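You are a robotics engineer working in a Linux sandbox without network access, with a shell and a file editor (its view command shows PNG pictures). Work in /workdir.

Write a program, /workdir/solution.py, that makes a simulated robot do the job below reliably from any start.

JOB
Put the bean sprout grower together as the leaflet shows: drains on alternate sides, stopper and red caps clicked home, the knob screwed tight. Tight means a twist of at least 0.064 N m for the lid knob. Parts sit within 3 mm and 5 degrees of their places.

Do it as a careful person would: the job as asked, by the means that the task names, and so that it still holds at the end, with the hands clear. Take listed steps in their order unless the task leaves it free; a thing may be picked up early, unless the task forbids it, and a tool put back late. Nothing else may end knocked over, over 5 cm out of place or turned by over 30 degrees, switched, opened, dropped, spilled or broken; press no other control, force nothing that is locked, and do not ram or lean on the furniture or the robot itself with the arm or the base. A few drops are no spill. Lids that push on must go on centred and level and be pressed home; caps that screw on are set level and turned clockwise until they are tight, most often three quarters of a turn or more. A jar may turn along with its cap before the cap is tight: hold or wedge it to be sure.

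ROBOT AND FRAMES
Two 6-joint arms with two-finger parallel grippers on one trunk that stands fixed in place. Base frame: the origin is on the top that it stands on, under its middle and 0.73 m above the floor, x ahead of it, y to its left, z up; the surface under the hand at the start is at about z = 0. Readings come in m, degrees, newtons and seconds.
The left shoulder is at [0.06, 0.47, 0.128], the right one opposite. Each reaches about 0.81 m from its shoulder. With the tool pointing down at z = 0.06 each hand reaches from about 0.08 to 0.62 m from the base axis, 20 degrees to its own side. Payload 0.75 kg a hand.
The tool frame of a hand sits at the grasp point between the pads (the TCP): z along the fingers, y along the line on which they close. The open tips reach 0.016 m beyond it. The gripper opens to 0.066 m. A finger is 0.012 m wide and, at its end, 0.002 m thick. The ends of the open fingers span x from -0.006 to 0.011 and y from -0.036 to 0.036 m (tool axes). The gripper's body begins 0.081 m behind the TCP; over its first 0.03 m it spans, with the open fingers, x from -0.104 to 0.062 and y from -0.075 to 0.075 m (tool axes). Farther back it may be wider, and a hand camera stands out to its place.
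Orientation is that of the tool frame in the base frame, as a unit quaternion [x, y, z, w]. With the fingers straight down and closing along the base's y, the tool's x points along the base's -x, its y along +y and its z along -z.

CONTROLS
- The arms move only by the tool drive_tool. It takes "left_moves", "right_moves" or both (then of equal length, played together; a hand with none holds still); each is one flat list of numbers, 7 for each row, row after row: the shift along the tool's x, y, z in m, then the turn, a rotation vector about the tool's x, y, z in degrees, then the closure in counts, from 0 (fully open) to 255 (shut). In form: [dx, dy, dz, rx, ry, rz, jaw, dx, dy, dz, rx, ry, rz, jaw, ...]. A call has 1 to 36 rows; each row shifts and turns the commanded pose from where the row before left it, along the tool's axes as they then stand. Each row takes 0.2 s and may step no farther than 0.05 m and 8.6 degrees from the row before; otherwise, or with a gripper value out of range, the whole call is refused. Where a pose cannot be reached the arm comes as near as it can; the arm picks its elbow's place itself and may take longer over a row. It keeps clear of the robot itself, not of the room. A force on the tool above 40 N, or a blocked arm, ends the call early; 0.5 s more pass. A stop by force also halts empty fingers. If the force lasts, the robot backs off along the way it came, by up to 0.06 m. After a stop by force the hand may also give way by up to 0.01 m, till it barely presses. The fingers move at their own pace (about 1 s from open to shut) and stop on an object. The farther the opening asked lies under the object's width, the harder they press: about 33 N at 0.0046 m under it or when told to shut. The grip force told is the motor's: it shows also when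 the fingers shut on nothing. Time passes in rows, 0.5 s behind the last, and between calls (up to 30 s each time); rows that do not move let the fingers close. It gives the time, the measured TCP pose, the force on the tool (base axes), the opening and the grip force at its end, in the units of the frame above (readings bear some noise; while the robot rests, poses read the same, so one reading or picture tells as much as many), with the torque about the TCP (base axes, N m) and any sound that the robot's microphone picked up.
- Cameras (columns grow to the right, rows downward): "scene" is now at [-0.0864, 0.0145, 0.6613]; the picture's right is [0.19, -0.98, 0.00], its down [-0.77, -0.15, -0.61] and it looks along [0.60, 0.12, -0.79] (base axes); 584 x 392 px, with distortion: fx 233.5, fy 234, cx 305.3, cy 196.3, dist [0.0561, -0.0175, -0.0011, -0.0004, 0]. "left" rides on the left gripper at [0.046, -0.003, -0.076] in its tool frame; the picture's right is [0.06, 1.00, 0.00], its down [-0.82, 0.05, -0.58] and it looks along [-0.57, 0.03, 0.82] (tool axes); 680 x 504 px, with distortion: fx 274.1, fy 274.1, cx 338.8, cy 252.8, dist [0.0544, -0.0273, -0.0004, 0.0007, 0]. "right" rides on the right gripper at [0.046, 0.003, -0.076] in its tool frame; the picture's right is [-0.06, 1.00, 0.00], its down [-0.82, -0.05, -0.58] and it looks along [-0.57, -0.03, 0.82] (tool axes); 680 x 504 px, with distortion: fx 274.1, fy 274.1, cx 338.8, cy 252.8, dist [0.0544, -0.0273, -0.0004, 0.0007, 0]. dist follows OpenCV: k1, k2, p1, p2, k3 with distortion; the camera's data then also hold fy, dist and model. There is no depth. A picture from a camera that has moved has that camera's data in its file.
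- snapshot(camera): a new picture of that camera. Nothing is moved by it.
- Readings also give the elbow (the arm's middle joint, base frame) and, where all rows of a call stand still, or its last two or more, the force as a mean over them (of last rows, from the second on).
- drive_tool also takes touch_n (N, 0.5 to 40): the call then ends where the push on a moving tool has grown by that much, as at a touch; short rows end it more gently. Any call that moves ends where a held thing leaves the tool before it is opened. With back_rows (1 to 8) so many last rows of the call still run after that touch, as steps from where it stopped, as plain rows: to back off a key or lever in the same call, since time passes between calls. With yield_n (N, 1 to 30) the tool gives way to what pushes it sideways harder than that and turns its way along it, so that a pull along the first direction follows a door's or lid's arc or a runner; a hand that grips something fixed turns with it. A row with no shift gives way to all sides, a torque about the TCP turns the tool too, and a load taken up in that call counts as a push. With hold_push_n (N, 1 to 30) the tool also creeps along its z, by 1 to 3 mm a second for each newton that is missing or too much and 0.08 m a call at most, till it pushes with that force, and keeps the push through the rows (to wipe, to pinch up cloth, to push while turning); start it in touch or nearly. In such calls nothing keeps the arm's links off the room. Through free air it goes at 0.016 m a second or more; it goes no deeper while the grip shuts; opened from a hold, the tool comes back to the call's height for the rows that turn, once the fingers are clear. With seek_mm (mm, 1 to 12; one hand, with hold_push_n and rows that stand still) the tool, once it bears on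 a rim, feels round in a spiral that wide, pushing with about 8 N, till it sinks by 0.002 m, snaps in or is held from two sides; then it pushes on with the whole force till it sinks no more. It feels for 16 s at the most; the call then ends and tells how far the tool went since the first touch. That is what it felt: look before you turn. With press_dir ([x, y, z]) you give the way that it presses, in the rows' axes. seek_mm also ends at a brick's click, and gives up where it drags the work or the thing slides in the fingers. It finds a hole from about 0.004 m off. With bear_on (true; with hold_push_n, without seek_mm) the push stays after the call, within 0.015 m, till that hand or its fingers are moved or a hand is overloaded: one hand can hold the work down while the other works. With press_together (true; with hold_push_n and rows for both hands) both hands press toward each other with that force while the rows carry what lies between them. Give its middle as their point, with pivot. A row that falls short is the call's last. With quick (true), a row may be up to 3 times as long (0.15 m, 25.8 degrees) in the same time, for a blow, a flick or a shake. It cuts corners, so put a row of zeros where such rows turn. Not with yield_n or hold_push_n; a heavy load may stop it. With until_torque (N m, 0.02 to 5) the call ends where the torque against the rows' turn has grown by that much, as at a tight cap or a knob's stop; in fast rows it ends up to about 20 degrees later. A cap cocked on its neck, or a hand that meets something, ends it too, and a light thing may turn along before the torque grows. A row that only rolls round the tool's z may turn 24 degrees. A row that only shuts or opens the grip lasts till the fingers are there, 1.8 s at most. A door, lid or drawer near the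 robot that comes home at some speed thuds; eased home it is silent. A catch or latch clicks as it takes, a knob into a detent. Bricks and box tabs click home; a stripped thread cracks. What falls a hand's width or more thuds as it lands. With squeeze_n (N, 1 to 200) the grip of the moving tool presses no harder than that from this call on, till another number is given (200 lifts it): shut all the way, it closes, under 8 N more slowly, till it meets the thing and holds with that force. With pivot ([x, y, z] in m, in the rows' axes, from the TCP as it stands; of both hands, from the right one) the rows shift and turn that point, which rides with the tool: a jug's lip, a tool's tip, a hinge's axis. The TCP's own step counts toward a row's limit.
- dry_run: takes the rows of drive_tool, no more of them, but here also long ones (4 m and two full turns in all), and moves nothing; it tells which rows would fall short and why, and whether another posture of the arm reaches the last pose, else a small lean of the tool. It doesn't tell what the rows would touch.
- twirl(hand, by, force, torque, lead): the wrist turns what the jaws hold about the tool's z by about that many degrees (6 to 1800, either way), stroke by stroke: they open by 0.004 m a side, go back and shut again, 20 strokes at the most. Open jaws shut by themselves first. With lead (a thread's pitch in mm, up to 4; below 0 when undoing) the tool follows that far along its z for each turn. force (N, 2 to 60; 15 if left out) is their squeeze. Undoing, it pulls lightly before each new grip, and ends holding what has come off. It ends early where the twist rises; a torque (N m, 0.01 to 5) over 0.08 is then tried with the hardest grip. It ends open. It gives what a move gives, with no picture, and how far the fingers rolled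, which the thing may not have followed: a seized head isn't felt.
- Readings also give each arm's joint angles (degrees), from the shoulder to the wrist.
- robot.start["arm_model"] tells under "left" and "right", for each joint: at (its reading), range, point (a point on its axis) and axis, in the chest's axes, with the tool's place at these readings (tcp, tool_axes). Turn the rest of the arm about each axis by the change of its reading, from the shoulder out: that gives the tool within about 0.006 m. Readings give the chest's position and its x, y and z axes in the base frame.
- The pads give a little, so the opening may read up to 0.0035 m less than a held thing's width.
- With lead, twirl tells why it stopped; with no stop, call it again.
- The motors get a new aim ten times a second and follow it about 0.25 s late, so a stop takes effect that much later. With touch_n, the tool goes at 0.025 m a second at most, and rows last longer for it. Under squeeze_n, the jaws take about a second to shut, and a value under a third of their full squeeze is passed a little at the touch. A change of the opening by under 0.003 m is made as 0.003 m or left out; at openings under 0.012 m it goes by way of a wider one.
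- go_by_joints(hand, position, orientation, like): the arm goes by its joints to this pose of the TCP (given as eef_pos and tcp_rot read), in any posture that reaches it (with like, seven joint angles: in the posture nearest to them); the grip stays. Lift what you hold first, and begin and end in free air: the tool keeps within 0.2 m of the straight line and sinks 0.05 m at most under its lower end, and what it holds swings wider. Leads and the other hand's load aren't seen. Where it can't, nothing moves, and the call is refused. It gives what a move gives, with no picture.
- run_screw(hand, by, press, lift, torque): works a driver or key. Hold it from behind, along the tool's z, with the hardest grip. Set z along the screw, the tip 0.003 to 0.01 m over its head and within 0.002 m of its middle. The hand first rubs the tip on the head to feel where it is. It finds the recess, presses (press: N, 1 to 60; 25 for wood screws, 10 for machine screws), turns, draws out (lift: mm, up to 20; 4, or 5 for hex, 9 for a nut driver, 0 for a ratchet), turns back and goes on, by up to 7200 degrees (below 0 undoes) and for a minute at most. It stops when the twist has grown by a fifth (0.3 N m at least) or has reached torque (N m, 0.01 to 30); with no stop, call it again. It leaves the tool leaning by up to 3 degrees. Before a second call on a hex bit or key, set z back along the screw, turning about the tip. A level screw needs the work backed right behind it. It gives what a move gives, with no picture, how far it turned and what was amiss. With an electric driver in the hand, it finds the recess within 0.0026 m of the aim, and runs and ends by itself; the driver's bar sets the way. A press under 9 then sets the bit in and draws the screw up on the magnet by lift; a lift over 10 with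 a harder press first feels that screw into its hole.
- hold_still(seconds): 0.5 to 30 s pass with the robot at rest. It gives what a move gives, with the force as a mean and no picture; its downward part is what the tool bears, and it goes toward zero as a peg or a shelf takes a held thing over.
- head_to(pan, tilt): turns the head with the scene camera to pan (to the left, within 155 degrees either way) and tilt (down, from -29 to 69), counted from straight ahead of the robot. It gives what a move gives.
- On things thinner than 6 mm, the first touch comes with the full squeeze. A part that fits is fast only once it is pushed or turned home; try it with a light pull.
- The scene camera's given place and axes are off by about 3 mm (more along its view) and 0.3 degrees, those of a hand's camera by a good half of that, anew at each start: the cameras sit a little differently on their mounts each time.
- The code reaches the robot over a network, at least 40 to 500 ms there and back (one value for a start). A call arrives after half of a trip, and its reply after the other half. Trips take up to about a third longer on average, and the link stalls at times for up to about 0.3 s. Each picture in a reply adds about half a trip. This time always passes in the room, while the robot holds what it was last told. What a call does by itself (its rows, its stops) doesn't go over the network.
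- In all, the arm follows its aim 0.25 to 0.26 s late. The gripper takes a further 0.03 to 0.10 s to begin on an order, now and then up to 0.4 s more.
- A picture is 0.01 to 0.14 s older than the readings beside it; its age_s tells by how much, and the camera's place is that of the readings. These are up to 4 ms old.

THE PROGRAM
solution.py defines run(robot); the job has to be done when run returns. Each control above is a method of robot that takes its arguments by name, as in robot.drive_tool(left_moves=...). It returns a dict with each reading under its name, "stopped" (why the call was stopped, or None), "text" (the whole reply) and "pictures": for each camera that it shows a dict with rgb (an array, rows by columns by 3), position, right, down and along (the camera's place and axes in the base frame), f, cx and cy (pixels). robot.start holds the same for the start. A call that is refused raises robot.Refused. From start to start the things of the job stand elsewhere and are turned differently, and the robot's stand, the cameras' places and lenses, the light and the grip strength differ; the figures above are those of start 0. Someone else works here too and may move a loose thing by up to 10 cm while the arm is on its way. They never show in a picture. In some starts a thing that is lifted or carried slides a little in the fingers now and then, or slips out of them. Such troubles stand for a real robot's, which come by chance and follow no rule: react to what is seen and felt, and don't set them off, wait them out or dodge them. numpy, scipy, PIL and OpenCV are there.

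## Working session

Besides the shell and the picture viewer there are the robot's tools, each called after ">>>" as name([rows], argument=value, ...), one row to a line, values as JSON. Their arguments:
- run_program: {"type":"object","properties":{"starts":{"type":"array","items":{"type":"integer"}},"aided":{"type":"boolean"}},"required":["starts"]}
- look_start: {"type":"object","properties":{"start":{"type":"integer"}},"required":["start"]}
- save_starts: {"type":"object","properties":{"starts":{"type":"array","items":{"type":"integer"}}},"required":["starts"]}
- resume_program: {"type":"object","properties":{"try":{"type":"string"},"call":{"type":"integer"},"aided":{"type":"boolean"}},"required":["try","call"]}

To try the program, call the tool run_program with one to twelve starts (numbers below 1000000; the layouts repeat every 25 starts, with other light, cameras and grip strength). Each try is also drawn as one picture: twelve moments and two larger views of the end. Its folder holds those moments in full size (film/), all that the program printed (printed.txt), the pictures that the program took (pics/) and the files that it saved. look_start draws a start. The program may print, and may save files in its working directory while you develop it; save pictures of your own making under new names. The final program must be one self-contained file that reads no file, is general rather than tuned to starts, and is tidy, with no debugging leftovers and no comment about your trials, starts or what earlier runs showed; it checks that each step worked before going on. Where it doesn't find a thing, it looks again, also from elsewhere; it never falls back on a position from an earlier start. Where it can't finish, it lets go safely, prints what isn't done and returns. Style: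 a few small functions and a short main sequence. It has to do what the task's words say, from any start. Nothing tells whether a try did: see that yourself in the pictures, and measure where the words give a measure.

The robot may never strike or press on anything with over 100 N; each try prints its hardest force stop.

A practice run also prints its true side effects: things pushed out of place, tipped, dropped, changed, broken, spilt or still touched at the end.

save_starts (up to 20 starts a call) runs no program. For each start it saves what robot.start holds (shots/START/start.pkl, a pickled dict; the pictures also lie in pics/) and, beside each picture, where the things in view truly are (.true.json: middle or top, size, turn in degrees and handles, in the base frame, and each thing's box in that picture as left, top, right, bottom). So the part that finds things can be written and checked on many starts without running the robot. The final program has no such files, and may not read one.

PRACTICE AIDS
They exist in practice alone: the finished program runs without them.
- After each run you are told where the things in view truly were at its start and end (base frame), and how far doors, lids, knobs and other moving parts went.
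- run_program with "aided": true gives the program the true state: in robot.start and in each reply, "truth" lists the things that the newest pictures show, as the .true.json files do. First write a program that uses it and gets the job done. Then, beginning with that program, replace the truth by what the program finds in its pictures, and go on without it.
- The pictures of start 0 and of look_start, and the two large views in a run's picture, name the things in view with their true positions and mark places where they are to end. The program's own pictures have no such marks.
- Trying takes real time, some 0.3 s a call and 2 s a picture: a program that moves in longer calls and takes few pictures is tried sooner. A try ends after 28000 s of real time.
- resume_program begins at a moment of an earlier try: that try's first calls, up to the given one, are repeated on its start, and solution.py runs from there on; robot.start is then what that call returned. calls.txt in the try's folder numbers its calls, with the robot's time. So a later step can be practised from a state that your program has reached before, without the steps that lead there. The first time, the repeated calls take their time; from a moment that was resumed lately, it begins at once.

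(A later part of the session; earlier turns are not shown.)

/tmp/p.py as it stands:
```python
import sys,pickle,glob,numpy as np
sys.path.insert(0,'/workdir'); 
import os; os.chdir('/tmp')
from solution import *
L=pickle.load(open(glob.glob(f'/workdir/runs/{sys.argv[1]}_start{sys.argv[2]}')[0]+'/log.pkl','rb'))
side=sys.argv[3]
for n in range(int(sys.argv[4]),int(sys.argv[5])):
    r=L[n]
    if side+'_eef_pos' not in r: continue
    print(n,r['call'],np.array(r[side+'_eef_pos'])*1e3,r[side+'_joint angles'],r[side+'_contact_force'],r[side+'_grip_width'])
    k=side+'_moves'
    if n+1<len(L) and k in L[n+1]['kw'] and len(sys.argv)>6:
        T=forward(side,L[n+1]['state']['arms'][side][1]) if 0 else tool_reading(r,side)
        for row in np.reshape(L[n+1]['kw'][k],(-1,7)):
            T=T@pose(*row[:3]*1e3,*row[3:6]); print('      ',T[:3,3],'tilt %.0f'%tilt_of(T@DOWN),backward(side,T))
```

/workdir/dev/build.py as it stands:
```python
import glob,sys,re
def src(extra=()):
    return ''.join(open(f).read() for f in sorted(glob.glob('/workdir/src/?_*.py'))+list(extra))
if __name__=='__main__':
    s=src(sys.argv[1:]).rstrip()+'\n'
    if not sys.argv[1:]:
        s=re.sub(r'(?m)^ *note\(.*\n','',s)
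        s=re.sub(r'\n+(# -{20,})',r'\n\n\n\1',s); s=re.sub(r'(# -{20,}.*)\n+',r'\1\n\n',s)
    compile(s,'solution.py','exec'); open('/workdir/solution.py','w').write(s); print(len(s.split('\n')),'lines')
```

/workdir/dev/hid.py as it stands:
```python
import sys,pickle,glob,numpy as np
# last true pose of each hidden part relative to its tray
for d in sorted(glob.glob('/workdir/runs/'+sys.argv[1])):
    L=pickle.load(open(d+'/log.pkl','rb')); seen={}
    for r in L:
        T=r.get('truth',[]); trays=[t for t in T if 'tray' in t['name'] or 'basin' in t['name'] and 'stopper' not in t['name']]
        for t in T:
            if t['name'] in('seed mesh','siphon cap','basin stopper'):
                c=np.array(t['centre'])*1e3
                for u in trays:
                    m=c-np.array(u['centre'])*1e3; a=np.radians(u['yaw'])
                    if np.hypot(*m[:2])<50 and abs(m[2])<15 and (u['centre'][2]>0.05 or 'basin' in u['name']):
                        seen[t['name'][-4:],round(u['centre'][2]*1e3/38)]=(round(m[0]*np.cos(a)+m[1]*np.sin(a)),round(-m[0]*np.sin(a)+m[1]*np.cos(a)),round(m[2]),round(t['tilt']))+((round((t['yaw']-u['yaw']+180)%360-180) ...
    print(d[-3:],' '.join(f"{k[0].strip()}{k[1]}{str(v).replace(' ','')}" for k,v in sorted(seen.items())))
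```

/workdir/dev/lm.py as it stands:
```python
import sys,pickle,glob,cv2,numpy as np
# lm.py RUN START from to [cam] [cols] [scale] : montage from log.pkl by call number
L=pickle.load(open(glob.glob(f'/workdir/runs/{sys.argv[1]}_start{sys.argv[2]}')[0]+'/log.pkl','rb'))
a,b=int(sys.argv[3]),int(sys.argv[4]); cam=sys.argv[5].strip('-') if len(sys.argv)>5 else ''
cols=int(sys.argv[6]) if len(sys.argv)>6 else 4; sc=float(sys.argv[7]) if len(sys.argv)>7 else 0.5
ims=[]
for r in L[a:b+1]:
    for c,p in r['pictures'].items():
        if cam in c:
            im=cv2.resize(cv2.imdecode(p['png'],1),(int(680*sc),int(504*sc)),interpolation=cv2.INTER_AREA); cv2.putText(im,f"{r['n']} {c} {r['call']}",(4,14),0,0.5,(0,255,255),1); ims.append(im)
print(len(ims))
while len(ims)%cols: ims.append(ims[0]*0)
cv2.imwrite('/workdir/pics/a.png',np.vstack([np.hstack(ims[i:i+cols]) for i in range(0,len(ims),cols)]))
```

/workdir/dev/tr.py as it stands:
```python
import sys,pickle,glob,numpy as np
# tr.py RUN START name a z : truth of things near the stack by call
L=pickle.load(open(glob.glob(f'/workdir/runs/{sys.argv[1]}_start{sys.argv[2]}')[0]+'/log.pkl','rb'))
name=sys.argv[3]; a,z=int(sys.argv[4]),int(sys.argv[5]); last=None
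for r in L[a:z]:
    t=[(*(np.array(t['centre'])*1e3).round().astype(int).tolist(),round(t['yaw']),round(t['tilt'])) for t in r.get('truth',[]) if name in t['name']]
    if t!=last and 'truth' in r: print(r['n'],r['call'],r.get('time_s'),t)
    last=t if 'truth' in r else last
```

View /workdir/pics/b.png

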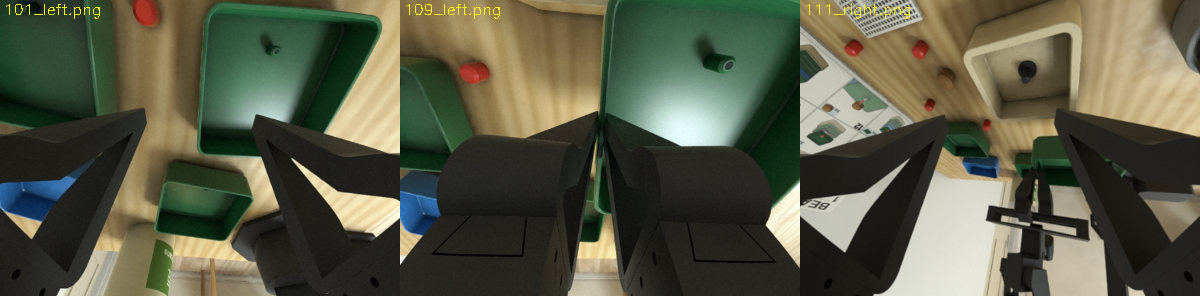

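>>> run_program(starts=[392,393,394,395,396,397,398,399,400,401,402,403], aided=true)

```text
start 392: the program ran to its end; ended at 821 s after 443 calls; force stops 0; side effects: none; picture: runs/050_start392/film.png
truly, at the start (base frame, m): drip basin middle [0.307, -0.064, 0.028], turned -90.0 degrees; sprouting tray middle [0.138, 0.045, 0.022], turned -71.0 degrees; seed mesh middle [0.219, -0.235, 0.012], turned -89.0 degrees; sprouting tray middle [0.165, 0.294, 0.022], turned -83.0 degrees; seed mesh middle [0.252, -0.414, 0.012], turned -87.0 degrees; sprouting tray middle [0.324, 0.121, 0.022], turned -96.0 degrees; seed mesh middle [0.417, -0.213, 0.012], turned -94.0 degrees; watering tray middle [0.386, 0.277, 0.022], turned -87.0 degrees; grower lid middle [0.458, -0.384, 0.018], turned -49.0 degrees; basin stopper middle [0.489, 0.049, 0.017], turned -75.0 degrees; siphon cap middle [0.423, 0.051, 0.012], turned -98.0 degrees; siphon cap middle [0.438, -0.002, 0.012], turned -114.0 degrees; siphon cap middle [0.409, -0.125, 0.012], turned -93.0 degrees; siphon cap middle [0.322, -0.24, 0.012], turned -88.0 degrees; lid knob middle [0.46, -0.049, 0.013], turned -78.0 degrees; mung bean tin middle [0.342, 0.46, 0.067], turned -90.0 degrees
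truly, at the end (base frame, m): drip basin middle [0.209, -0.028, 0.028], turned -94.0 degrees; sprouting tray middle [0.209, -0.028, 0.071], turned -94.0 degrees; sprouting tray middle [0.208, -0.027, 0.147], turned -93.0 degrees; sprouting tray middle [0.208, -0.027, 0.109], turned 87.0 degrees; watering tray middle [0.208, -0.027, 0.185], turned 87.0 degrees; grower lid middle [0.208, -0.027, 0.219], turned -92.0 degrees; lid knob middle [0.208, -0.027, 0.238], turned -50.0 degrees; mung bean tin middle [0.342, 0.46, 0.067], turned -90.0 degrees; rinsing jug middle [0.351, -0.56, 0.06], turned -90.0 degrees
The grower is put together.

start 393: the program ran to its end; ended at 704 s after 419 calls; force stops 0; side effects: none; picture: runs/050_start393/film.png
truly, at the start (base frame, m): drip basin middle [0.306, 0.018, 0.028], turned -90.0 degrees; sprouting tray middle [0.124, 0.153, 0.022], turned -70.0 degrees; seed mesh middle [0.151, -0.047, 0.012], turned -92.0 degrees; sprouting tray middle [0.243, 0.326, 0.022], turned -103.0 degrees; seed mesh middle [0.206, -0.24, 0.012], turned -107.0 degrees; sprouting tray middle [0.403, 0.181, 0.022], turned -89.0 degrees; seed mesh middle [0.367, -0.164, 0.012], turned -83.0 degrees; watering tray middle [0.408, 0.363, 0.022], turned -95.0 degrees; grower lid middle [0.409, -0.357, 0.018], turned -103.0 degrees; basin stopper middle [0.453, 0.083, 0.017], turned -86.0 degrees; siphon cap middle [0.309, 0.158, 0.012], turned -97.0 degrees; siphon cap middle [0.405, 0.076, 0.012], turned -107.0 degrees; siphon cap middle [0.404, -0.005, 0.012], turned -62.0 degrees; siphon cap middle [0.435, -0.045, 0.012], turned -76.0 degrees; lid knob middle [0.452, 0.003, 0.013], turned -77.0 degrees; sprout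 grower leaflet middle [0.626, -0.063, 0.133], turned -98.0 degrees
truly, at the end (base frame, m): drip basin middle [0.21, -0.015, 0.028], turned -90.0 degrees; sprouting tray middle [0.21, -0.015, 0.071], turned -90.0 degrees; sprouting tray middle [0.211, -0.016, 0.147], turned -89.0 degrees; sprouting tray middle [0.21, -0.016, 0.109], turned 90.0 degrees; watering tray middle [0.211, -0.016, 0.185], turned 91.0 degrees; grower lid middle [0.211, -0.017, 0.219], turned -89.0 degrees; lid knob middle [0.211, -0.017, 0.238], turned -92.0 degrees; mung bean tin middle [0.342, 0.51, 0.067], turned -90.0 degrees; rinsing jug middle [0.351, -0.51, 0.06], turned -90.0 degrees
The grower is put together.

start 394: the program ran to its end; ended at 806 s after 477 calls; force stops 0; side effects: none; picture: runs/050_start394/film.png
truly, at the start (base frame, m): drip basin middle [0.275, -0.055, 0.028], turned -98.0 degrees; sprouting tray middle [0.203, 0.124, 0.022], turned -76.0 degrees; seed mesh middle [0.229, -0.229, 0.012], turned -92.0 degrees; sprouting tray middle [0.201, 0.312, 0.022], turned -75.0 degrees; seed mesh middle [0.248, -0.377, 0.012], turned -83.0 degrees; sprouting tray middle [0.388, 0.106, 0.022], turned -92.0 degrees; seed mesh middle [0.382, -0.238, 0.012], turned -88.0 degrees; watering tray middle [0.383, 0.279, 0.022], turned -105.0 degrees; grower lid middle [0.463, -0.412, 0.018], turned -99.0 degrees; basin stopper middle [0.491, 0.026, 0.017], turned -82.0 degrees; siphon cap middle [0.389, -0.007, 0.012], turned -92.0 degrees; siphon cap middle [0.403, -0.044, 0.012], turned -91.0 degrees; siphon cap middle [0.404, -0.128, 0.012], turned -62.0 degrees; siphon cap middle [0.447, -0.154, 0.012], turned -79.0 degrees;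 lid knob middle [0.454, -0.062, 0.013], turned -101.0 degrees; sprout grower leaflet middle [0.629, -0.014, 0.133], turned -89.0 degrees
truly, at the end (base frame, m): drip basin middle [0.207, -0.037, 0.028], turned -93.0 degrees; sprouting tray middle [0.207, -0.037, 0.071], turned -93.0 degrees; sprouting tray middle [0.207, -0.036, 0.147], turned -93.0 degrees; sprouting tray middle [0.207, -0.036, 0.109], turned 87.0 degrees; watering tray middle [0.208, -0.036, 0.185], turned 87.0 degrees; grower lid middle [0.208, -0.036, 0.219], turned -93.0 degrees; lid knob middle [0.208, -0.036, 0.238], turned -30.0 degrees; mung bean tin middle [0.342, 0.46, 0.067], turned -90.0 degrees; rinsing jug middle [0.351, -0.56, 0.06], turned -90.0 degrees
Trying again: the left arm has not got there.
Trying again: the fingers have met something over the blue tray.
The grower is put together.

start 395: the program ran to its end; ended at 715 s after 429 calls; force stops 0; side effects: none; picture: runs/050_start395/film.png
truly, at the start (base frame, m): drip basin middle [0.292, -0.055, 0.028], turned -103.0 degrees; sprouting tray middle [0.227, 0.133, 0.022], turned -92.0 degrees; seed mesh middle [0.245, -0.225, 0.012], turned -93.0 degrees; sprouting tray middle [0.226, 0.308, 0.022], turned -85.0 degrees; seed mesh middle [0.25, -0.367, 0.012], turned -76.0 degrees; sprouting tray middle [0.377, 0.11, 0.022], turned -92.0 degrees; seed mesh middle [0.391, -0.224, 0.012], turned -88.0 degrees; watering tray middle [0.418, 0.286, 0.022], turned -91.0 degrees; grower lid middle [0.472, -0.406, 0.018], turned -74.0 degrees; basin stopper middle [0.479, 0.032, 0.017], turned -85.0 degrees; siphon cap middle [0.423, 0.0, 0.012], turned -94.0 degrees; siphon cap middle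 [0.415, -0.043, 0.012], turned -97.0 degrees; siphon cap middle [0.416, -0.092, 0.012], turned -82.0 degrees; siphon cap middle [0.403, -0.14, 0.012], turned -104.0 degrees; lid knob middle [0.488, -0.042, 0.013], turned -79.0 degrees; mung bean tin middle [0.342, 0.46, 0.067], turned -90.0 degrees
truly, at the end (base frame, m): drip basin middle [0.205, -0.023, 0.028], turned -92.0 degrees; sprouting tray middle [0.205, -0.024, 0.071], turned -92.0 degrees; sprouting tray middle [0.205, -0.024, 0.109], turned 88.0 degrees; sprouting tray middle [0.205, -0.025, 0.147], turned -92.0 degrees; watering tray middle [0.205, -0.025, 0.185], turned 88.0 degrees; grower lid middle [0.205, -0.026, 0.219], turned -92.0 degrees; lid knob middle [0.205, -0.026, 0.238], turned -66.0 degrees; mung bean tin middle [0.342, 0.46, 0.067], turned -90.0 degrees; rinsing jug middle [0.351, -0.56, 0.06], turned -90.0 degrees
The grower is put together.

start 396: the program ran to its end; ended at 711 s after 433 calls; force stops 0; side effects: none; picture: runs/050_start396/film.png
truly, at the start (base frame, m): drip basin middle [0.291, -0.01, 0.028], turned -85.0 degrees; sprouting tray middle [0.201, 0.172, 0.022], turned -74.0 degrees; seed mesh middle [0.196, -0.163, 0.012], turned -91.0 degrees; sprouting tray middle [0.244, 0.352, 0.022], turned -119.0 degrees; seed mesh middle [0.195, -0.346, 0.012], turned -107.0 degrees; sprouting tray middle [0.381, 0.18, 0.022], turned -98.0 degrees; seed mesh middle [0.377, -0.164, 0.012], turned -91.0 degrees; watering tray middle [0.411, 0.352, 0.022], turned -85.0 degrees; grower lid middle [0.444, -0.36, 0.018], turned -95.0 degrees; basin stopper middle [0.472, 0.06, 0.017], turned -119.0 degrees; siphon cap middle [0.397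, 0.056, 0.012], turned -100.0 degrees; siphon cap middle [0.411, 0.015, 0.012], turned -96.0 degrees; siphon cap middle [0.406, -0.021, 0.012], turned -92.0 degrees; siphon cap middle [0.474, -0.067, 0.012], turned -87.0 degrees; lid knob middle [0.471, -0.002, 0.013], turned -70.0 degrees; sprout grower leaflet middle [0.614, -0.026, 0.133], turned -89.0 degrees
truly, at the end (base frame, m): drip basin middle [0.22, -0.016, 0.028], turned -86.0 degrees; sprouting tray middle [0.22, -0.016, 0.071], turned -86.0 degrees; sprouting tray middle [0.22, -0.016, 0.109], turned 94.0 degrees; sprouting tray middle [0.221, -0.015, 0.147], turned -86.0 degrees; watering tray middle [0.221, -0.015, 0.185], turned 95.0 degrees; grower lid middle [0.221, -0.015, 0.219], turned -85.0 degrees; lid knob middle [0.221, -0.015, 0.238], turned 9.0 degrees; mung bean tin middle [0.342, 0.51, 0.067], turned -90.0 degrees; rinsing jug middle [0.351, -0.51, 0.06], turned -90.0 degrees
The grower is put together.

start 397: the program ran to its end; ended at 809 s after 473 calls; force stops 0; side effects: none; picture: runs/050_start397/film.png
truly, at the start (base frame, m): drip basin middle [0.262, -0.008, 0.028], turned -99.0 degrees; sprouting tray middle [0.188, 0.162, 0.022], turned -80.0 degrees; seed mesh middle [0.217, -0.169, 0.012], turned -100.0 degrees; sprouting tray middle [0.228, 0.336, 0.022], turned -66.0 degrees; seed mesh middle [0.157, -0.331, 0.012], turned -117.0 degrees; sprouting tray middle [0.419, 0.156, 0.022], turned -85.0 degrees; seed mesh middle [0.396, -0.178, 0.012], turned -89.0 degrees; watering tray middle [0.431, 0.313, 0.022], turned -89.0 degrees; grower lid middle [0.41, -0.337, 0.018], turned -92.0 degrees; basin stopper middle [0.469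, 0.051, 0.017], turned -93.0 degrees; siphon cap middle [0.407, 0.049, 0.012], turned -57.0 degrees; siphon cap middle [0.412, 0.001, 0.012], turned -115.0 degrees; siphon cap middle [0.388, -0.067, 0.012], turned -55.0 degrees; siphon cap middle [0.486, -0.102, 0.012], turned -76.0 degrees; lid knob middle [0.47, 0.003, 0.013], turned -88.0 degrees; sprout grower leaflet middle [0.649, -0.1, 0.133], turned -102.0 degrees
truly, at the end (base frame, m): drip basin middle [0.217, -0.013, 0.028], turned -89.0 degrees; sprouting tray middle [0.217, -0.013, 0.071], turned -89.0 degrees; sprouting tray middle [0.216, -0.014, 0.147], turned -89.0 degrees; sprouting tray middle [0.216, -0.013, 0.109], turned 91.0 degrees; watering tray middle [0.215, -0.014, 0.185], turned 91.0 degrees; grower lid middle [0.215, -0.014, 0.219], turned -88.0 degrees; lid knob middle [0.215, -0.014, 0.238], turned -117.0 degrees; mung bean tin middle [0.342, 0.51, 0.067], turned -90.0 degrees; rinsing jug middle [0.351, -0.51, 0.06], turned -90.0 degrees
The grower is put together.

start 398: the program ran to its end; ended at 826 s after 488 calls; force stops 0; side effects: none; picture: runs/050_start398/film.png
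truly, at the start (base frame, m): drip basin middle [0.283, -0.005, 0.028], turned -78.0 degrees; sprouting tray middle [0.263, 0.177, 0.022], turned -92.0 degrees; seed mesh middle [0.201, -0.175, 0.012], turned -84.0 degrees; sprouting tray middle [0.245, 0.372, 0.022], turned -92.0 degrees; seed mesh middle [0.218, -0.356, 0.012], turned -120.0 degrees; sprouting tray middle [0.427, 0.171, 0.022], turned -86.0 degrees; seed mesh middle [0.412, -0.197, 0.012], turned -103.0 degrees; watering tray middle [0.435, 0.347, 0.022], turned -101.0 degrees; grower lid middle [0.395, -0.368, 0.018], turned -92.0 degrees; basin stopper middle [0.474, 0.051, 0.017], turned -82.0 degrees; siphon cap middle [0.419, 0.059, 0.012], turned -107.0 degrees; siphon cap middle [0.411, 0.005, 0.012], turned -95.0 degrees; siphon cap middle [0.408, -0.077, 0.012], turned -84.0 degrees; siphon cap middle [0.487, -0.072, 0.012], turned -68.0 degrees; lid knob middle [0.455, -0.012, 0.013], turned -89.0 degrees; sprout grower leaflet middle [0.626, -0.088, 0.133], turned -92.0 degrees
truly, at the end (base frame, m): drip basin middle [0.215, -0.017, 0.028], turned -75.0 degrees; sprouting tray middle [0.215, -0.017, 0.071], turned -76.0 degrees; sprouting tray middle [0.215, -0.016, 0.147], turned -76.0 degrees; sprouting tray middle [0.215, -0.016, 0.109], turned 104.0 degrees; watering tray middle [0.215, -0.015, 0.185], turned 104.0 degrees; grower lid middle [0.215, -0.016, 0.219], turned -76.0 degrees; lid knob middle [0.215, -0.016, 0.238], turned -75.0 degrees; mung bean tin middle [0.342, 0.51, 0.067], turned -90.0 degrees; rinsing jug middle [0.351, -0.51, 0.06], turned -90.0 degrees
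The grower is put together.

start 399: the program ran to its end; ended at 754 s after 447 calls; force stops 0; side effects: none; picture: runs/050_start399/film.png
truly, at the start (base frame, m): drip basin middle [0.3, -0.006, 0.028], turned -94.0 degrees; sprouting tray middle [0.252, 0.166, 0.022], turned -77.0 degrees; seed mesh middle [0.126, -0.087, 0.012], turned -107.0 degrees; sprouting tray middle [0.254, 0.341, 0.022], turned -96.0 degrees; seed mesh middle [0.185, -0.289, 0.012], turned -69.0 degrees; sprouting tray middle [0.414, 0.188, 0.022], turned -91.0 degrees; seed mesh middle [0.356, -0.162, 0.012], turned -81.0 degrees; watering tray middle [0.417, 0.37, 0.022], turned -93.0 degrees; grower lid middle [0.484, -0.326, 0.018], turned -106.0 degrees; basin stopper middle [0.476, 0.063, 0.017], turned -72.0 degrees; siphon cap middle [0.423, 0.061, 0.012], turned -71.0 degrees; siphon cap middle [0.398, 0.022, 0.012], turned -97.0 degrees; siphon cap middle [0.406, -0.053, 0.012], turned -78.0 degrees; siphon cap middle [0.468, -0.107, 0.012], turned -108.0 degrees; lid knob middle [0.472, 0.005, 0.013], turned -93.0 degrees; sprout grower leaflet middle [0.619, 0.055, 0.133], turned -93.0 degrees
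truly, at the end (base frame, m): drip basin middle [0.217, -0.016, 0.028], turned -86.0 degrees; sprouting tray middle [0.217, -0.017, 0.071], turned -86.0 degrees; sprouting tray middle [0.217, -0.017, 0.109], turned 94.0 degrees; sprouting tray middle [0.217, -0.018, 0.147], turned -86.0 degrees; watering tray middle [0.217, -0.018, 0.185], turned 94.0 degrees; grower lid middle [0.217, -0.019, 0.219], turned -86.0 degrees; lid knob middle [0.217, -0.019, 0.238], turned 1.0 degrees; mung bean tin middle [0.342, 0.51, 0.067], turned -90.0 degrees; rinsing jug middle [0.351, -0.51, 0.06], turned -90.0 degrees
The grower is put together.

start 400: the program ran to its end; ended at 853 s after 478 calls; force stops 0; side effects: none; picture: runs/050_start400/film.png
truly, at the start (base frame, m): drip basin middle [0.264, -0.008, 0.028], turned -86.0 degrees; sprouting tray middle [0.189, 0.164, 0.022], turned -70.0 degrees; seed mesh middle [0.253, -0.172, 0.012], turned -84.0 degrees; sprouting tray middle [0.236, 0.35, 0.022], turned -78.0 degrees; seed mesh middle [0.215, -0.328, 0.012], turned -100.0 degrees; sprouting tray middle [0.481, 0.169, 0.022], turned -84.0 degrees; seed mesh middle [0.449, -0.164, 0.012], turned -96.0 degrees; watering tray middle [0.478, 0.35, 0.022], turned -109.0 degrees; grower lid middle [0.432, -0.32, 0.018], turned -100.0 degrees; basin stopper middle [0.355, 0.094, 0.017], turned -95.0 degrees; siphon cap middle [0.415, -0.072, 0.012], turned -76.0 degrees; siphon cap middle [0.362, -0.028, 0.012], turned -97.0 degrees; siphon cap middle [0.419, -0.015, 0.012], turned -110.0 degrees; siphon cap middle [0.438, 0.061, 0.012], turned -103.0 degrees; lid knob middle [0.517, 0.019, 0.013], turned -87.0 degrees; mung bean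 tin middle [0.342, 0.51, 0.067], turned -90.0 degrees
truly, at the end (base frame, m): drip basin middle [0.206, -0.015, 0.028], turned -89.0 degrees; sprouting tray middle [0.206, -0.014, 0.071], turned -89.0 degrees; sprouting tray middle [0.206, -0.014, 0.147], turned -89.0 degrees; sprouting tray middle [0.206, -0.014, 0.109], turned 91.0 degrees; watering tray middle [0.207, -0.015, 0.185], turned 91.0 degrees; grower lid middle [0.207, -0.015, 0.219], turned -89.0 degrees; lid knob middle [0.207, -0.015, 0.238], turned -71.0 degrees; mung bean tin middle [0.342, 0.51, 0.067], turned -90.0 degrees; rinsing jug middle [0.351, -0.51, 0.06], turned -90.0 degrees
Trying again: the cap does not go on.
Trying again: the cap is not in the fingers.
The grower is put together.

start 401: the program ran to its end; ended at 895 s after 440 calls; force stops 0; side effects: none; picture: runs/050_start401/film.png
truly, at the start (base frame, m): drip basin middle [0.267, -0.052, 0.028], turned -69.0 degrees; sprouting tray middle [0.268, 0.129, 0.022], turned -91.0 degrees; seed mesh middle [0.251, -0.219, 0.012], turned -85.0 degrees; sprouting tray middle [0.191, 0.279, 0.022], turned -100.0 degrees; seed mesh middle [0.204, -0.358, 0.012], turned -94.0 degrees; sprouting tray middle [0.411, 0.124, 0.022], turned -88.0 degrees; seed mesh middle [0.417, -0.23, 0.012], turned -71.0 degrees; watering tray middle [0.389, 0.296, 0.022], turned -93.0 degrees; grower lid middle [0.448, -0.406, 0.018], turned -92.0 degrees; basin stopper middle [0.477, 0.001, 0.017], turned -67.0 degrees; siphon cap middle [0.421, 0.029, 0.012], turned -68.0 degrees; siphon cap middle [0.426, -0.016, 0.012], turned -89.0 degrees; siphon cap middle [0.386, -0.077, 0.012], turned -75.0 degrees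; siphon cap middle [0.471, -0.096, 0.012], turned -79.0 degrees; lid knob middle [0.474, -0.053, 0.013], turned -93.0 degrees; sprout grower leaflet middle [0.659, -0.015, 0.133], turned -79.0 degrees
truly, at the end (base frame, m): drip basin middle [0.211, -0.022, 0.028], turned -87.0 degrees; sprouting tray middle [0.211, -0.023, 0.071], turned -87.0 degrees; sprouting tray middle [0.211, -0.023, 0.109], turned 93.0 degrees; sprouting tray middle [0.211, -0.024, 0.147], turned -87.0 degrees; watering tray middle [0.21, -0.024, 0.185], turned 93.0 degrees; grower lid middle [0.21, -0.024, 0.219], turned -87.0 degrees; lid knob middle [0.21, -0.024, 0.238], turned 15.0 degrees; mung bean tin middle [0.342, 0.46, 0.067], turned -90.0 degrees; rinsing jug middle [0.351, -0.56, 0.06], turned -90.0 degrees
The grower is put together.

start 402: the program ran to its end; ended at 814 s after 440 calls; force stops 0; side effects: none; picture: runs/050_start402/film.png
truly, at the start (base frame, m): drip basin middle [0.246, 0.01, 0.028], turned -84.0 degrees; sprouting tray middle [0.239, 0.173, 0.022], turned -98.0 degrees; seed mesh middle [0.254, -0.164, 0.012], turned -83.0 degrees; sprouting tray middle [0.253, 0.345, 0.022], turned -102.0 degrees; seed mesh middle [0.221, -0.337, 0.012], turned -77.0 degrees; sprouting tray middle [0.402, 0.176, 0.022], turned -79.0 degrees; seed mesh middle [0.415, -0.161, 0.012], turned -80.0 degrees; watering tray middle [0.435, 0.349, 0.022], turned -77.0 degrees; grower lid middle [0.425, -0.325, 0.018], turned -108.0 degrees; basin stopper middle [0.356, 0.054, 0.017], turned -63.0 degrees; siphon cap middle [0.353, -0.016, 0.012], turned -73.0 degrees; siphon cap middle [0.402, 0.057, 0.012], turned -104.0 degrees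; siphon cap middle [0.367, -0.056, 0.012], turned -59.0 degrees; siphon cap middle [0.456, 0.039, 0.012], turned -119.0 degrees; lid knob middle [0.453, -0.013, 0.013], turned -78.0 degrees; mung bean tin middle [0.342, 0.51, 0.067], turned -90.0 degrees
truly, at the end (base frame, m): drip basin middle [0.202, -0.015, 0.028], turned -90.0 degrees; sprouting tray middle [0.202, -0.016, 0.071], turned -90.0 degrees; sprouting tray middle [0.202, -0.017, 0.147], turned -90.0 degrees; sprouting tray middle [0.202, -0.016, 0.109], turned 90.0 degrees; watering tray middle [0.202, -0.017, 0.185], turned 90.0 degrees; grower lid middle [0.202, -0.018, 0.219], turned -90.0 degrees; lid knob middle [0.202, -0.018, 0.238], turned -71.0 degrees; mung bean tin middle [0.342, 0.51, 0.067], turned -90.0 degrees; rinsing jug middle [0.351, -0.51, 0.06], turned -90.0 degrees
The grower is put together.

start 403: the program ran to its end; ended at 866 s after 431 calls; force stops 0; side effects: none; picture: runs/050_start403/film.png
truly, at the start (base frame, m): drip basin middle [0.242, -0.061, 0.028], turned -102.0 degrees; sprouting tray middle [0.217, 0.129, 0.022], turned -94.0 degrees; seed mesh middle [0.22, -0.231, 0.012], turned -88.0 degrees; sprouting tray middle [0.161, 0.293, 0.022], turned -82.0 degrees; seed mesh middle [0.073, -0.245, 0.012], turned -90.0 degrees; sprouting tray middle [0.398, 0.135, 0.022], turned -88.0 degrees; seed mesh middle [0.373, -0.224, 0.012], turned -96.0 degrees; watering tray middle [0.332, 0.305, 0.022], turned -84.0 degrees; grower lid middle [0.367, -0.391, 0.018], turned -123.0 degrees; basin stopper middle [0.424, 0.015, 0.017], turned -69.0 degrees; siphon cap middle [0.378, 0.033, 0.012], turned -74.0 degrees; siphon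 cap middle [0.358, -0.036, 0.012], turned -100.0 degrees; siphon cap middle [0.351, -0.092, 0.012], turned -71.0 degrees; siphon cap middle [0.443, -0.129, 0.012], turned -92.0 degrees; lid knob middle [0.44, -0.047, 0.013], turned -51.0 degrees; rinsing jug middle [0.301, -0.56, 0.06], turned -90.0 degrees
truly, at the end (base frame, m): drip basin middle [0.206, -0.036, 0.028], turned -91.0 degrees; sprouting tray middle [0.205, -0.036, 0.071], turned -91.0 degrees; sprouting tray middle [0.206, -0.037, 0.147], turned -91.0 degrees; sprouting tray middle [0.205, -0.037, 0.109], turned 89.0 degrees; watering tray middle [0.206, -0.038, 0.185], turned 89.0 degrees; grower lid middle [0.205, -0.038, 0.219], turned -91.0 degrees; lid knob middle [0.205, -0.038, 0.238], turned 22.0 degrees; mung bean tin middle [0.292, 0.46, 0.067], turned -90.0 degrees; rinsing jug middle [0.301, -0.56, 0.06], turned -90.0 degrees
The grower is put together.
```

```bash
cd /workdir/dev; python3 build.py; cmp ../solution.py clean049.py && echo "solution.py = clean049"; python3 hid.py '050_*' | cut -c1-200; grep -h "  tight" ../runs/050*/notes.txt | cut -c1-100
```

```text
1772 lines
solution.py = clean049
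392 cap2(36,0,-2,0) cap3(36,0,-2,0) cap4(36,0,-2,0) cap5(36,1,-2,0) mesh2(0,-1,-2,0,0) mesh3(0,0,-2,0,0) mesh4(0,0,-2,0,0) pper1(0,0,-8,0)
393 cap2(36,1,-2,0) cap3(36,0,-2,0) cap4(36,-1,-2,0) cap5(36,1,-2,0) mesh2(0,0,-2,0,0) mesh3(1,-1,-2,0,0) mesh4(0,0,-2,0,-1) pper1(0,0,-8,0)
394 cap2(36,0,-2,0) cap3(36,0,-2,0) cap4(36,1,-2,0) cap5(36,1,-2,0) mesh2(-1,0,-2,0,0) mesh3(0,0,-2,0,0) mesh4(0,0,-2,0,0) pper1(0,0,-8,0)
395 cap2(36,0,-2,0) cap3(36,0,-2,0) cap4(36,0,-2,0) cap5(36,0,-2,0) mesh2(0,0,-2,0,0) mesh3(0,0,-2,0,0) mesh4(0,0,-2,0,0) pper1(0,0,-8,0)
396 cap2(36,-1,-1,0) cap3(36,0,-2,0) cap4(36,-1,-2,0) cap5(36,0,-2,0) mesh2(0,0,-2,0,0) mesh3(1,0,-2,0,1) mesh4(0,-1,-2,0,0) pper1(0,0,-8,0)
397 cap2(36,-1,-2,0) cap3(36,0,-2,0) cap4(36,0,-2,0) cap5(36,0,-2,0) mesh2(0,-1,-2,0,0) mesh3(0,0,-2,0,0) mesh4(0,0,-2,0,0) pper1(0,0,-8,0)
398 cap2(35,1,-2,0) cap3(36,0,-2,0) cap4(35,1,-2,0) cap5(35,1,-2,0) mesh2(-1,0,-2,0,0) mesh3(0,-1,-2,0,1) mesh4(-1,0,-2,0,0) pper1(0,0,-8,0)
399 cap2(36,-1,-2,0) cap3(36,0,-2,0) cap4(36,-1,-2,0) cap5(36,-1,-2,0) mesh2(-1,0,-2,0,0) mesh3(0,0,-2,0,0) mesh4(0,0,-2,0,0) pper1(0,0,-8,0)
400 cap2(36,0,-2,0) cap3(36,-1,-2,0) cap4(36,0,-2,0) cap5(36,0,-2,0) mesh2(0,0,-2,0,0) mesh3(0,0,-2,0,0) mesh4(0,0,-2,0,0) pper1(0,0,-8,0)
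401 cap2(36,0,-2,0) cap3(36,0,-2,0) cap4(36,0,-2,0) cap5(36,-1,-2,0) mesh2(0,0,-2,0,0) mesh3(0,0,-2,0,0) mesh4(0,0,-2,0,0) pper1(0,0,-8,0)
402 cap2(36,0,-2,0) cap3(36,0,-2,0) cap4(36,0,-2,0) cap5(36,0,-2,0) mesh2(0,0,-2,0,0) mesh3(0,-1,-2,0,0) mesh4(0,1,-2,0,0) pper1(0,0,-8,0)
403 cap2(36,1,-2,0) cap3(36,0,-2,0) cap4(36,0,-2,0) cap5(36,1,-2,0) mesh2(0,0,-2,0,0) mesh3(0,0,-2,0,0) mesh4(0,0,-2,0,0) pper1(0,0,-8,0)
  tight 17.930118241809026 [0.21, -0.01, -0.03] <207 -26 238 yaw -50 tilt 0>
  tight 13.958900704545528 [0.15, 0.08, -0.11] <211 -17 238 yaw -93 tilt 0>
  tight -0.14458255183825486 [0.19, -0.02, -0.01] <208 -36 238 yaw -30 tilt 0>
  tight -0.7776491503115892 [0.21, 0.06, -0.06] <205 -26 238 yaw -66 tilt 0>
  tight 7.32184996023571 [0.05, 0.05, -0.02] <221 -15 238 yaw 9 tilt 0>
  tight 1.8727839409859826 [0.29, -0.05, -0.17] <215 -14 238 yaw -117 tilt 0>
  tight 0.669174489251958 [0.17, 0.12, -0.01] <215 -16 238 yaw -74 tilt 0>
  tight 15.793247669364092 [0.16, 0.09, -0.01] <217 -19 238 yaw 1 tilt 0>
  tight 1.4875027023343819 [0.07, 0.1, -0.02] <207 -15 238 yaw -71 tilt 0>
  tight 5.926432941630026 [0.31, -0.02, 0.01] <210 -24 238 yaw 15 tilt 0>
  tight 0.2776949663667949 [0.15, 0.01, -0.05] <202 -18 238 yaw -71 tilt 0>
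  tight 1.5139850537727284 [0.22, 0.03, -0.02] <205 -38 238 yaw 22 tilt 0>
```

```bash
cd /workdir/dev; echo == 394; grep -B3 -A6 TROUBLE ../runs/050_start394/notes.txt | grep -v "travel\|look " | cut -c1-170; echo == 400; grep -v "travel\|look \|aim\|landing" ../runs/050_start400/notes.txt | grep -B16 -A12 "TROUBLE" | cut -c1-150
```

```text
== 394
  at grip [-0.11 -0.47  0.06  0.12 -0.04  0.45]
  closed 2.2
   # 298 drive_tool stopped in row 3 (left hand): the held thing left the tool; the commanded pose is now the measured one ['stopped in row 3 (left hand): the held thing 
  TROUBLE the left arm has not got there 298
  askew [(array([ 383.,  282.,   -1.,    2.,    1., -105.]), np.float64(0.99), np.int64(175), np.float64(0.62)), (array([ 383.,  282.,   -1.,    1.,    1., -106.]), np.fl
  fallen [ 382.87  282.26   -1.25    1.75    1.36 -105.45] <382 278 22 yaw -106 tilt 0>
--
  find blue tray [0.44 0.49 0.83 0.   0.15 0.07] share 0.88 count 128 score 0.65
  over grip 13.144963128121269
  TROUBLE the fingers have met something over the blue tray 313
  find green tray [ 0.03  0.1   0.83 -0.02  0.08  0.02] share 0.95 count 138 score 0.36
plan 23.631005161883444 left [ 383.45  279.52    0.83    0.14    0.1  -105.84] grip 180.0 14.999999999999996 place 180.0
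== 400
===== cap 104
plan 15.393895238855503 left [441.65  62.66   0.    -0.    -0.   -90.  ] grip 0.0 0.0 place 0.0
  find cap [ 2.76 -1.43  0.29  0.04 -0.03  0.  ] share 1.00 count 70 score 0.66
  over grip 0.0817920342749403
  over grip 1.091072366969854
  at grip [ 0.05  0.44 -1.59  0.09  0.01  0.05]
  closed 16.7
  find cap [ 0.22 -0.13  0.82 -0.1   0.11 -0.  ] share 0.98 count 56 score 0.55
  find green tray [-1.75  2.15  0.57 -0.12  0.59  0.15] share 0.85 count 60 score 0.68
  find green tray [ 0.54  0.61  0.58 -0.14  0.61  0.05] share 0.78 count 47 score 0.61
  dab [-1.16  0.97  1.4 ] [-3.3, 10.1, 3.1]
  dab [-0.62 -0.69  2.01] [-1.2, 7.7, 2.1]
  dab [ 0.03 -0.    1.96] [-2.7, 8.6, 2.9]
  dab [3.08 0.41 0.55] [-2.5, 10.1, 5.3]
  dab [-2.26  0.38  1.13] [1.2, -1.6, 5.3]
  dab [0.02 0.45 1.75] [-0.3, -0.8, 5.0]
  TROUBLE the cap does not go on 139
  find green tray [ 0.34 -0.18 -0.71  0.75  0.17  0.13] share 0.98 count 129 score 0.69
plan 15.638240451611512 left [441.64  59.06   0.    -0.    -0.   -90.15] grip 45.0 0.0 place -45.000000000000014
  find cap [-0.64  0.49  0.17  0.04  0.08  0.  ] share 0.97 count 68 score 0.68
  over grip -0.6777963948249948
  over grip 0.22703811652961292
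  at grip [ 0.28  0.8  -0.73  0.1  -0.03  0.08]
  closed 16.7
  find cap [-0.58  0.8   1.09 -0.1   0.08  0.  ] share 0.98 count 55 score 0.51
  find green tray [-1.12 -0.02  0.55 -0.13  0.58 -0.03] share 0.85 count 61 score 0.69
  find green tray [-0.03  0.48  0.64 -0.11  0.62  0.04] share 0.80 count 45 score 0.63
  dab [-0.2  -0.41  6.58] [-3.9, 11.3, -1.9]
  sunk [ 0.36  0.61  0.63  0.27 -0.04 -0.21]
--
  at grip [-0.25  0.43  0.46  0.17 -0.23  0.07]
  closed 4.7
  find green tray [-0.87  2.68  0.17  0.62 -0.93 -0.6 ] share 0.74 count 129 score 0.23
  find mesh [ 1.63  2.69  2.47 -0.02  0.   -0.37] share 0.77 count 86 score 0.43
  find mesh [-0.34  0.42 -0.04  0.11  0.01 -0.22] share 0.82 count 91 score 0.47
  down [ 0.12 -0.51 -1.36  0.    0.08  0.1 ]
  down [ 0.65 -1.16  5.33 -0.32 -0.4  -0.12]
  find mesh [-0.15 -0.77  1.58 -1.01  1.45  0.5 ] share 0.89 count 51 score 0.24
  sits [-0.15 -0.77  1.58 -1.01  1.45  0.5 ] <206 -16 107 yaw 91 tilt 0>
===== cap 218
plan 15.910276053778897 right [416.81 -72.21   0.     0.     0.   -90.  ] grip 0.0 0.0 place 0.0
  find cap [-0.32 -0.14 -0.27  0.07 -0.16 -0.  ] share 1.00 count 70 score 0.67
  over grip 0.22702839443389422
  over grip -2.5149993017834014
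  at grip [ 2.89  1.23 -4.23 -0.28  0.25  0.13]
  closed 0.0
  TROUBLE the cap is not in the fingers 228
  find green tray [ 0.93 -3.36 -0.37 -0.01  0.4   0.55] share 1.00 count 132 score 0.76
plan 15.71481030119819 right [364.38 -28.28   0.    -0.    -0.   -90.  ] grip 0.0 0.0 place 0.0
  find cap [-0.54  0.49 -0.31  0.02 -0.2   0.  ] share 1.00 count 70 score 0.68
  over grip 0.8859155189208892
  over grip -0.02183406428528656
  at grip [ 0.33 -0.08 -0.48  0.01  0.05 -0.03]
  closed 17.0
  find cap [ 1.06  0.22  0.17 -0.04 -0.48 -0.  ] share 0.95 count 54 score 0.48
  find green tray [-0.41 -0.23  0.12  0.04 -0.28  0.17] share 0.78 count 52 score 0.49
  find green tray [ 0.02  0.42 -0.04  0.17 -0.13 -0.14] share 0.68 count 34 score 0.43
  dab [0.17 0.5  8.11] [-0.9, -0.6, 1.3]
  sunk [ 0.46  0.22  1.27 -0.1  -0.18 -0.17]
```

```bash
cd /workdir/dev; python3 tr.py 050 394 "watering tray" 294 330 | cut -c1-80 | uniq -f3 | head -9; python3 /tmp/p.py 050 394 left 310 315; python3 tr.py 050 400 "siphon cap" 216 236 | cut -c1-140 | uniq -f3 | head -5; python3 lm.py 050 394 305 325 left 3 0.6
```

```text
294 drive_tool 490.8 [(383, 279, 22, -105, 0)]
297 drive_tool 494.9 [(383, 280, 22, -105, 0)]
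298 drive_tool 496.7 [(382, 278, 22, -106, 0)]
311 drive_tool 518.8 [(458, 316, 22, -106, 0)]
312 drive_tool 520.5 [(458, 311, 31, -105, 10)]
313 drive_tool 522.1 [(458, 315, 22, -105, 0)]
311 drive_tool [439.8 261.   65.6] [30.2, 21.0, 0.0, 92.9, -3.3, 67.3, 108.6] [0.0, -0.9, 3.9] 0.0213
312 drive_tool [439.4 253.8  59. ] [31.0, 21.3, 0.0, 93.8, -3.3, 64.8, 109.3] [1.4, -4.5, 19.2] 0.0218
313 drive_tool [440.1 269.8 100.6] [29.4, 18.7, 0.0, 89.5, -3.7, 74.2, 107.8] [-0.4, -0.2, -5.2] 0.0213
314 drive_tool [264.8 354.8 288.2] [27.9, -22.3, 0.0, 100.8, 1.7, 101.6, -13.9] [0.9, -0.3, -4.6] 0.0213
216 drive_tool 380.9 [(415, -72, 12, -76, 0), (362, -28, 12, -97, 0), (419, -15, 12, -110, 0), (207, -51, 69, -147, 0)]
228 drive_tool 401.8 [(393, -171, 12, 52, 0), (362, -28, 12, -97, 0), (419, -15, 12, -110, 0), (207, -51, 69, -147, 0)]
6
```

View /workdir/pics/a.png

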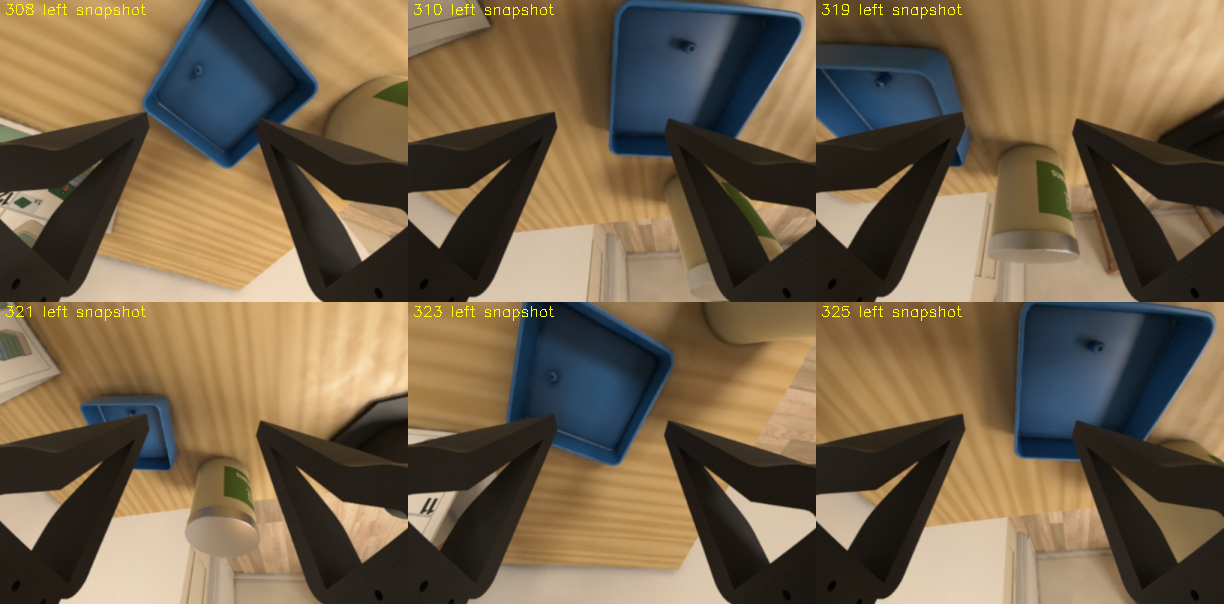

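```bash
cd /workdir && cmp solution.py dev/clean049.py && echo identical && python3 -m py_compile solution.py && echo compiles && wc -l solution.py && grep -nE "open\(|pickle|truth|imwrite|\.save\(" solution.py | head
```

```text
identical
compiles
1771 solution.py
```

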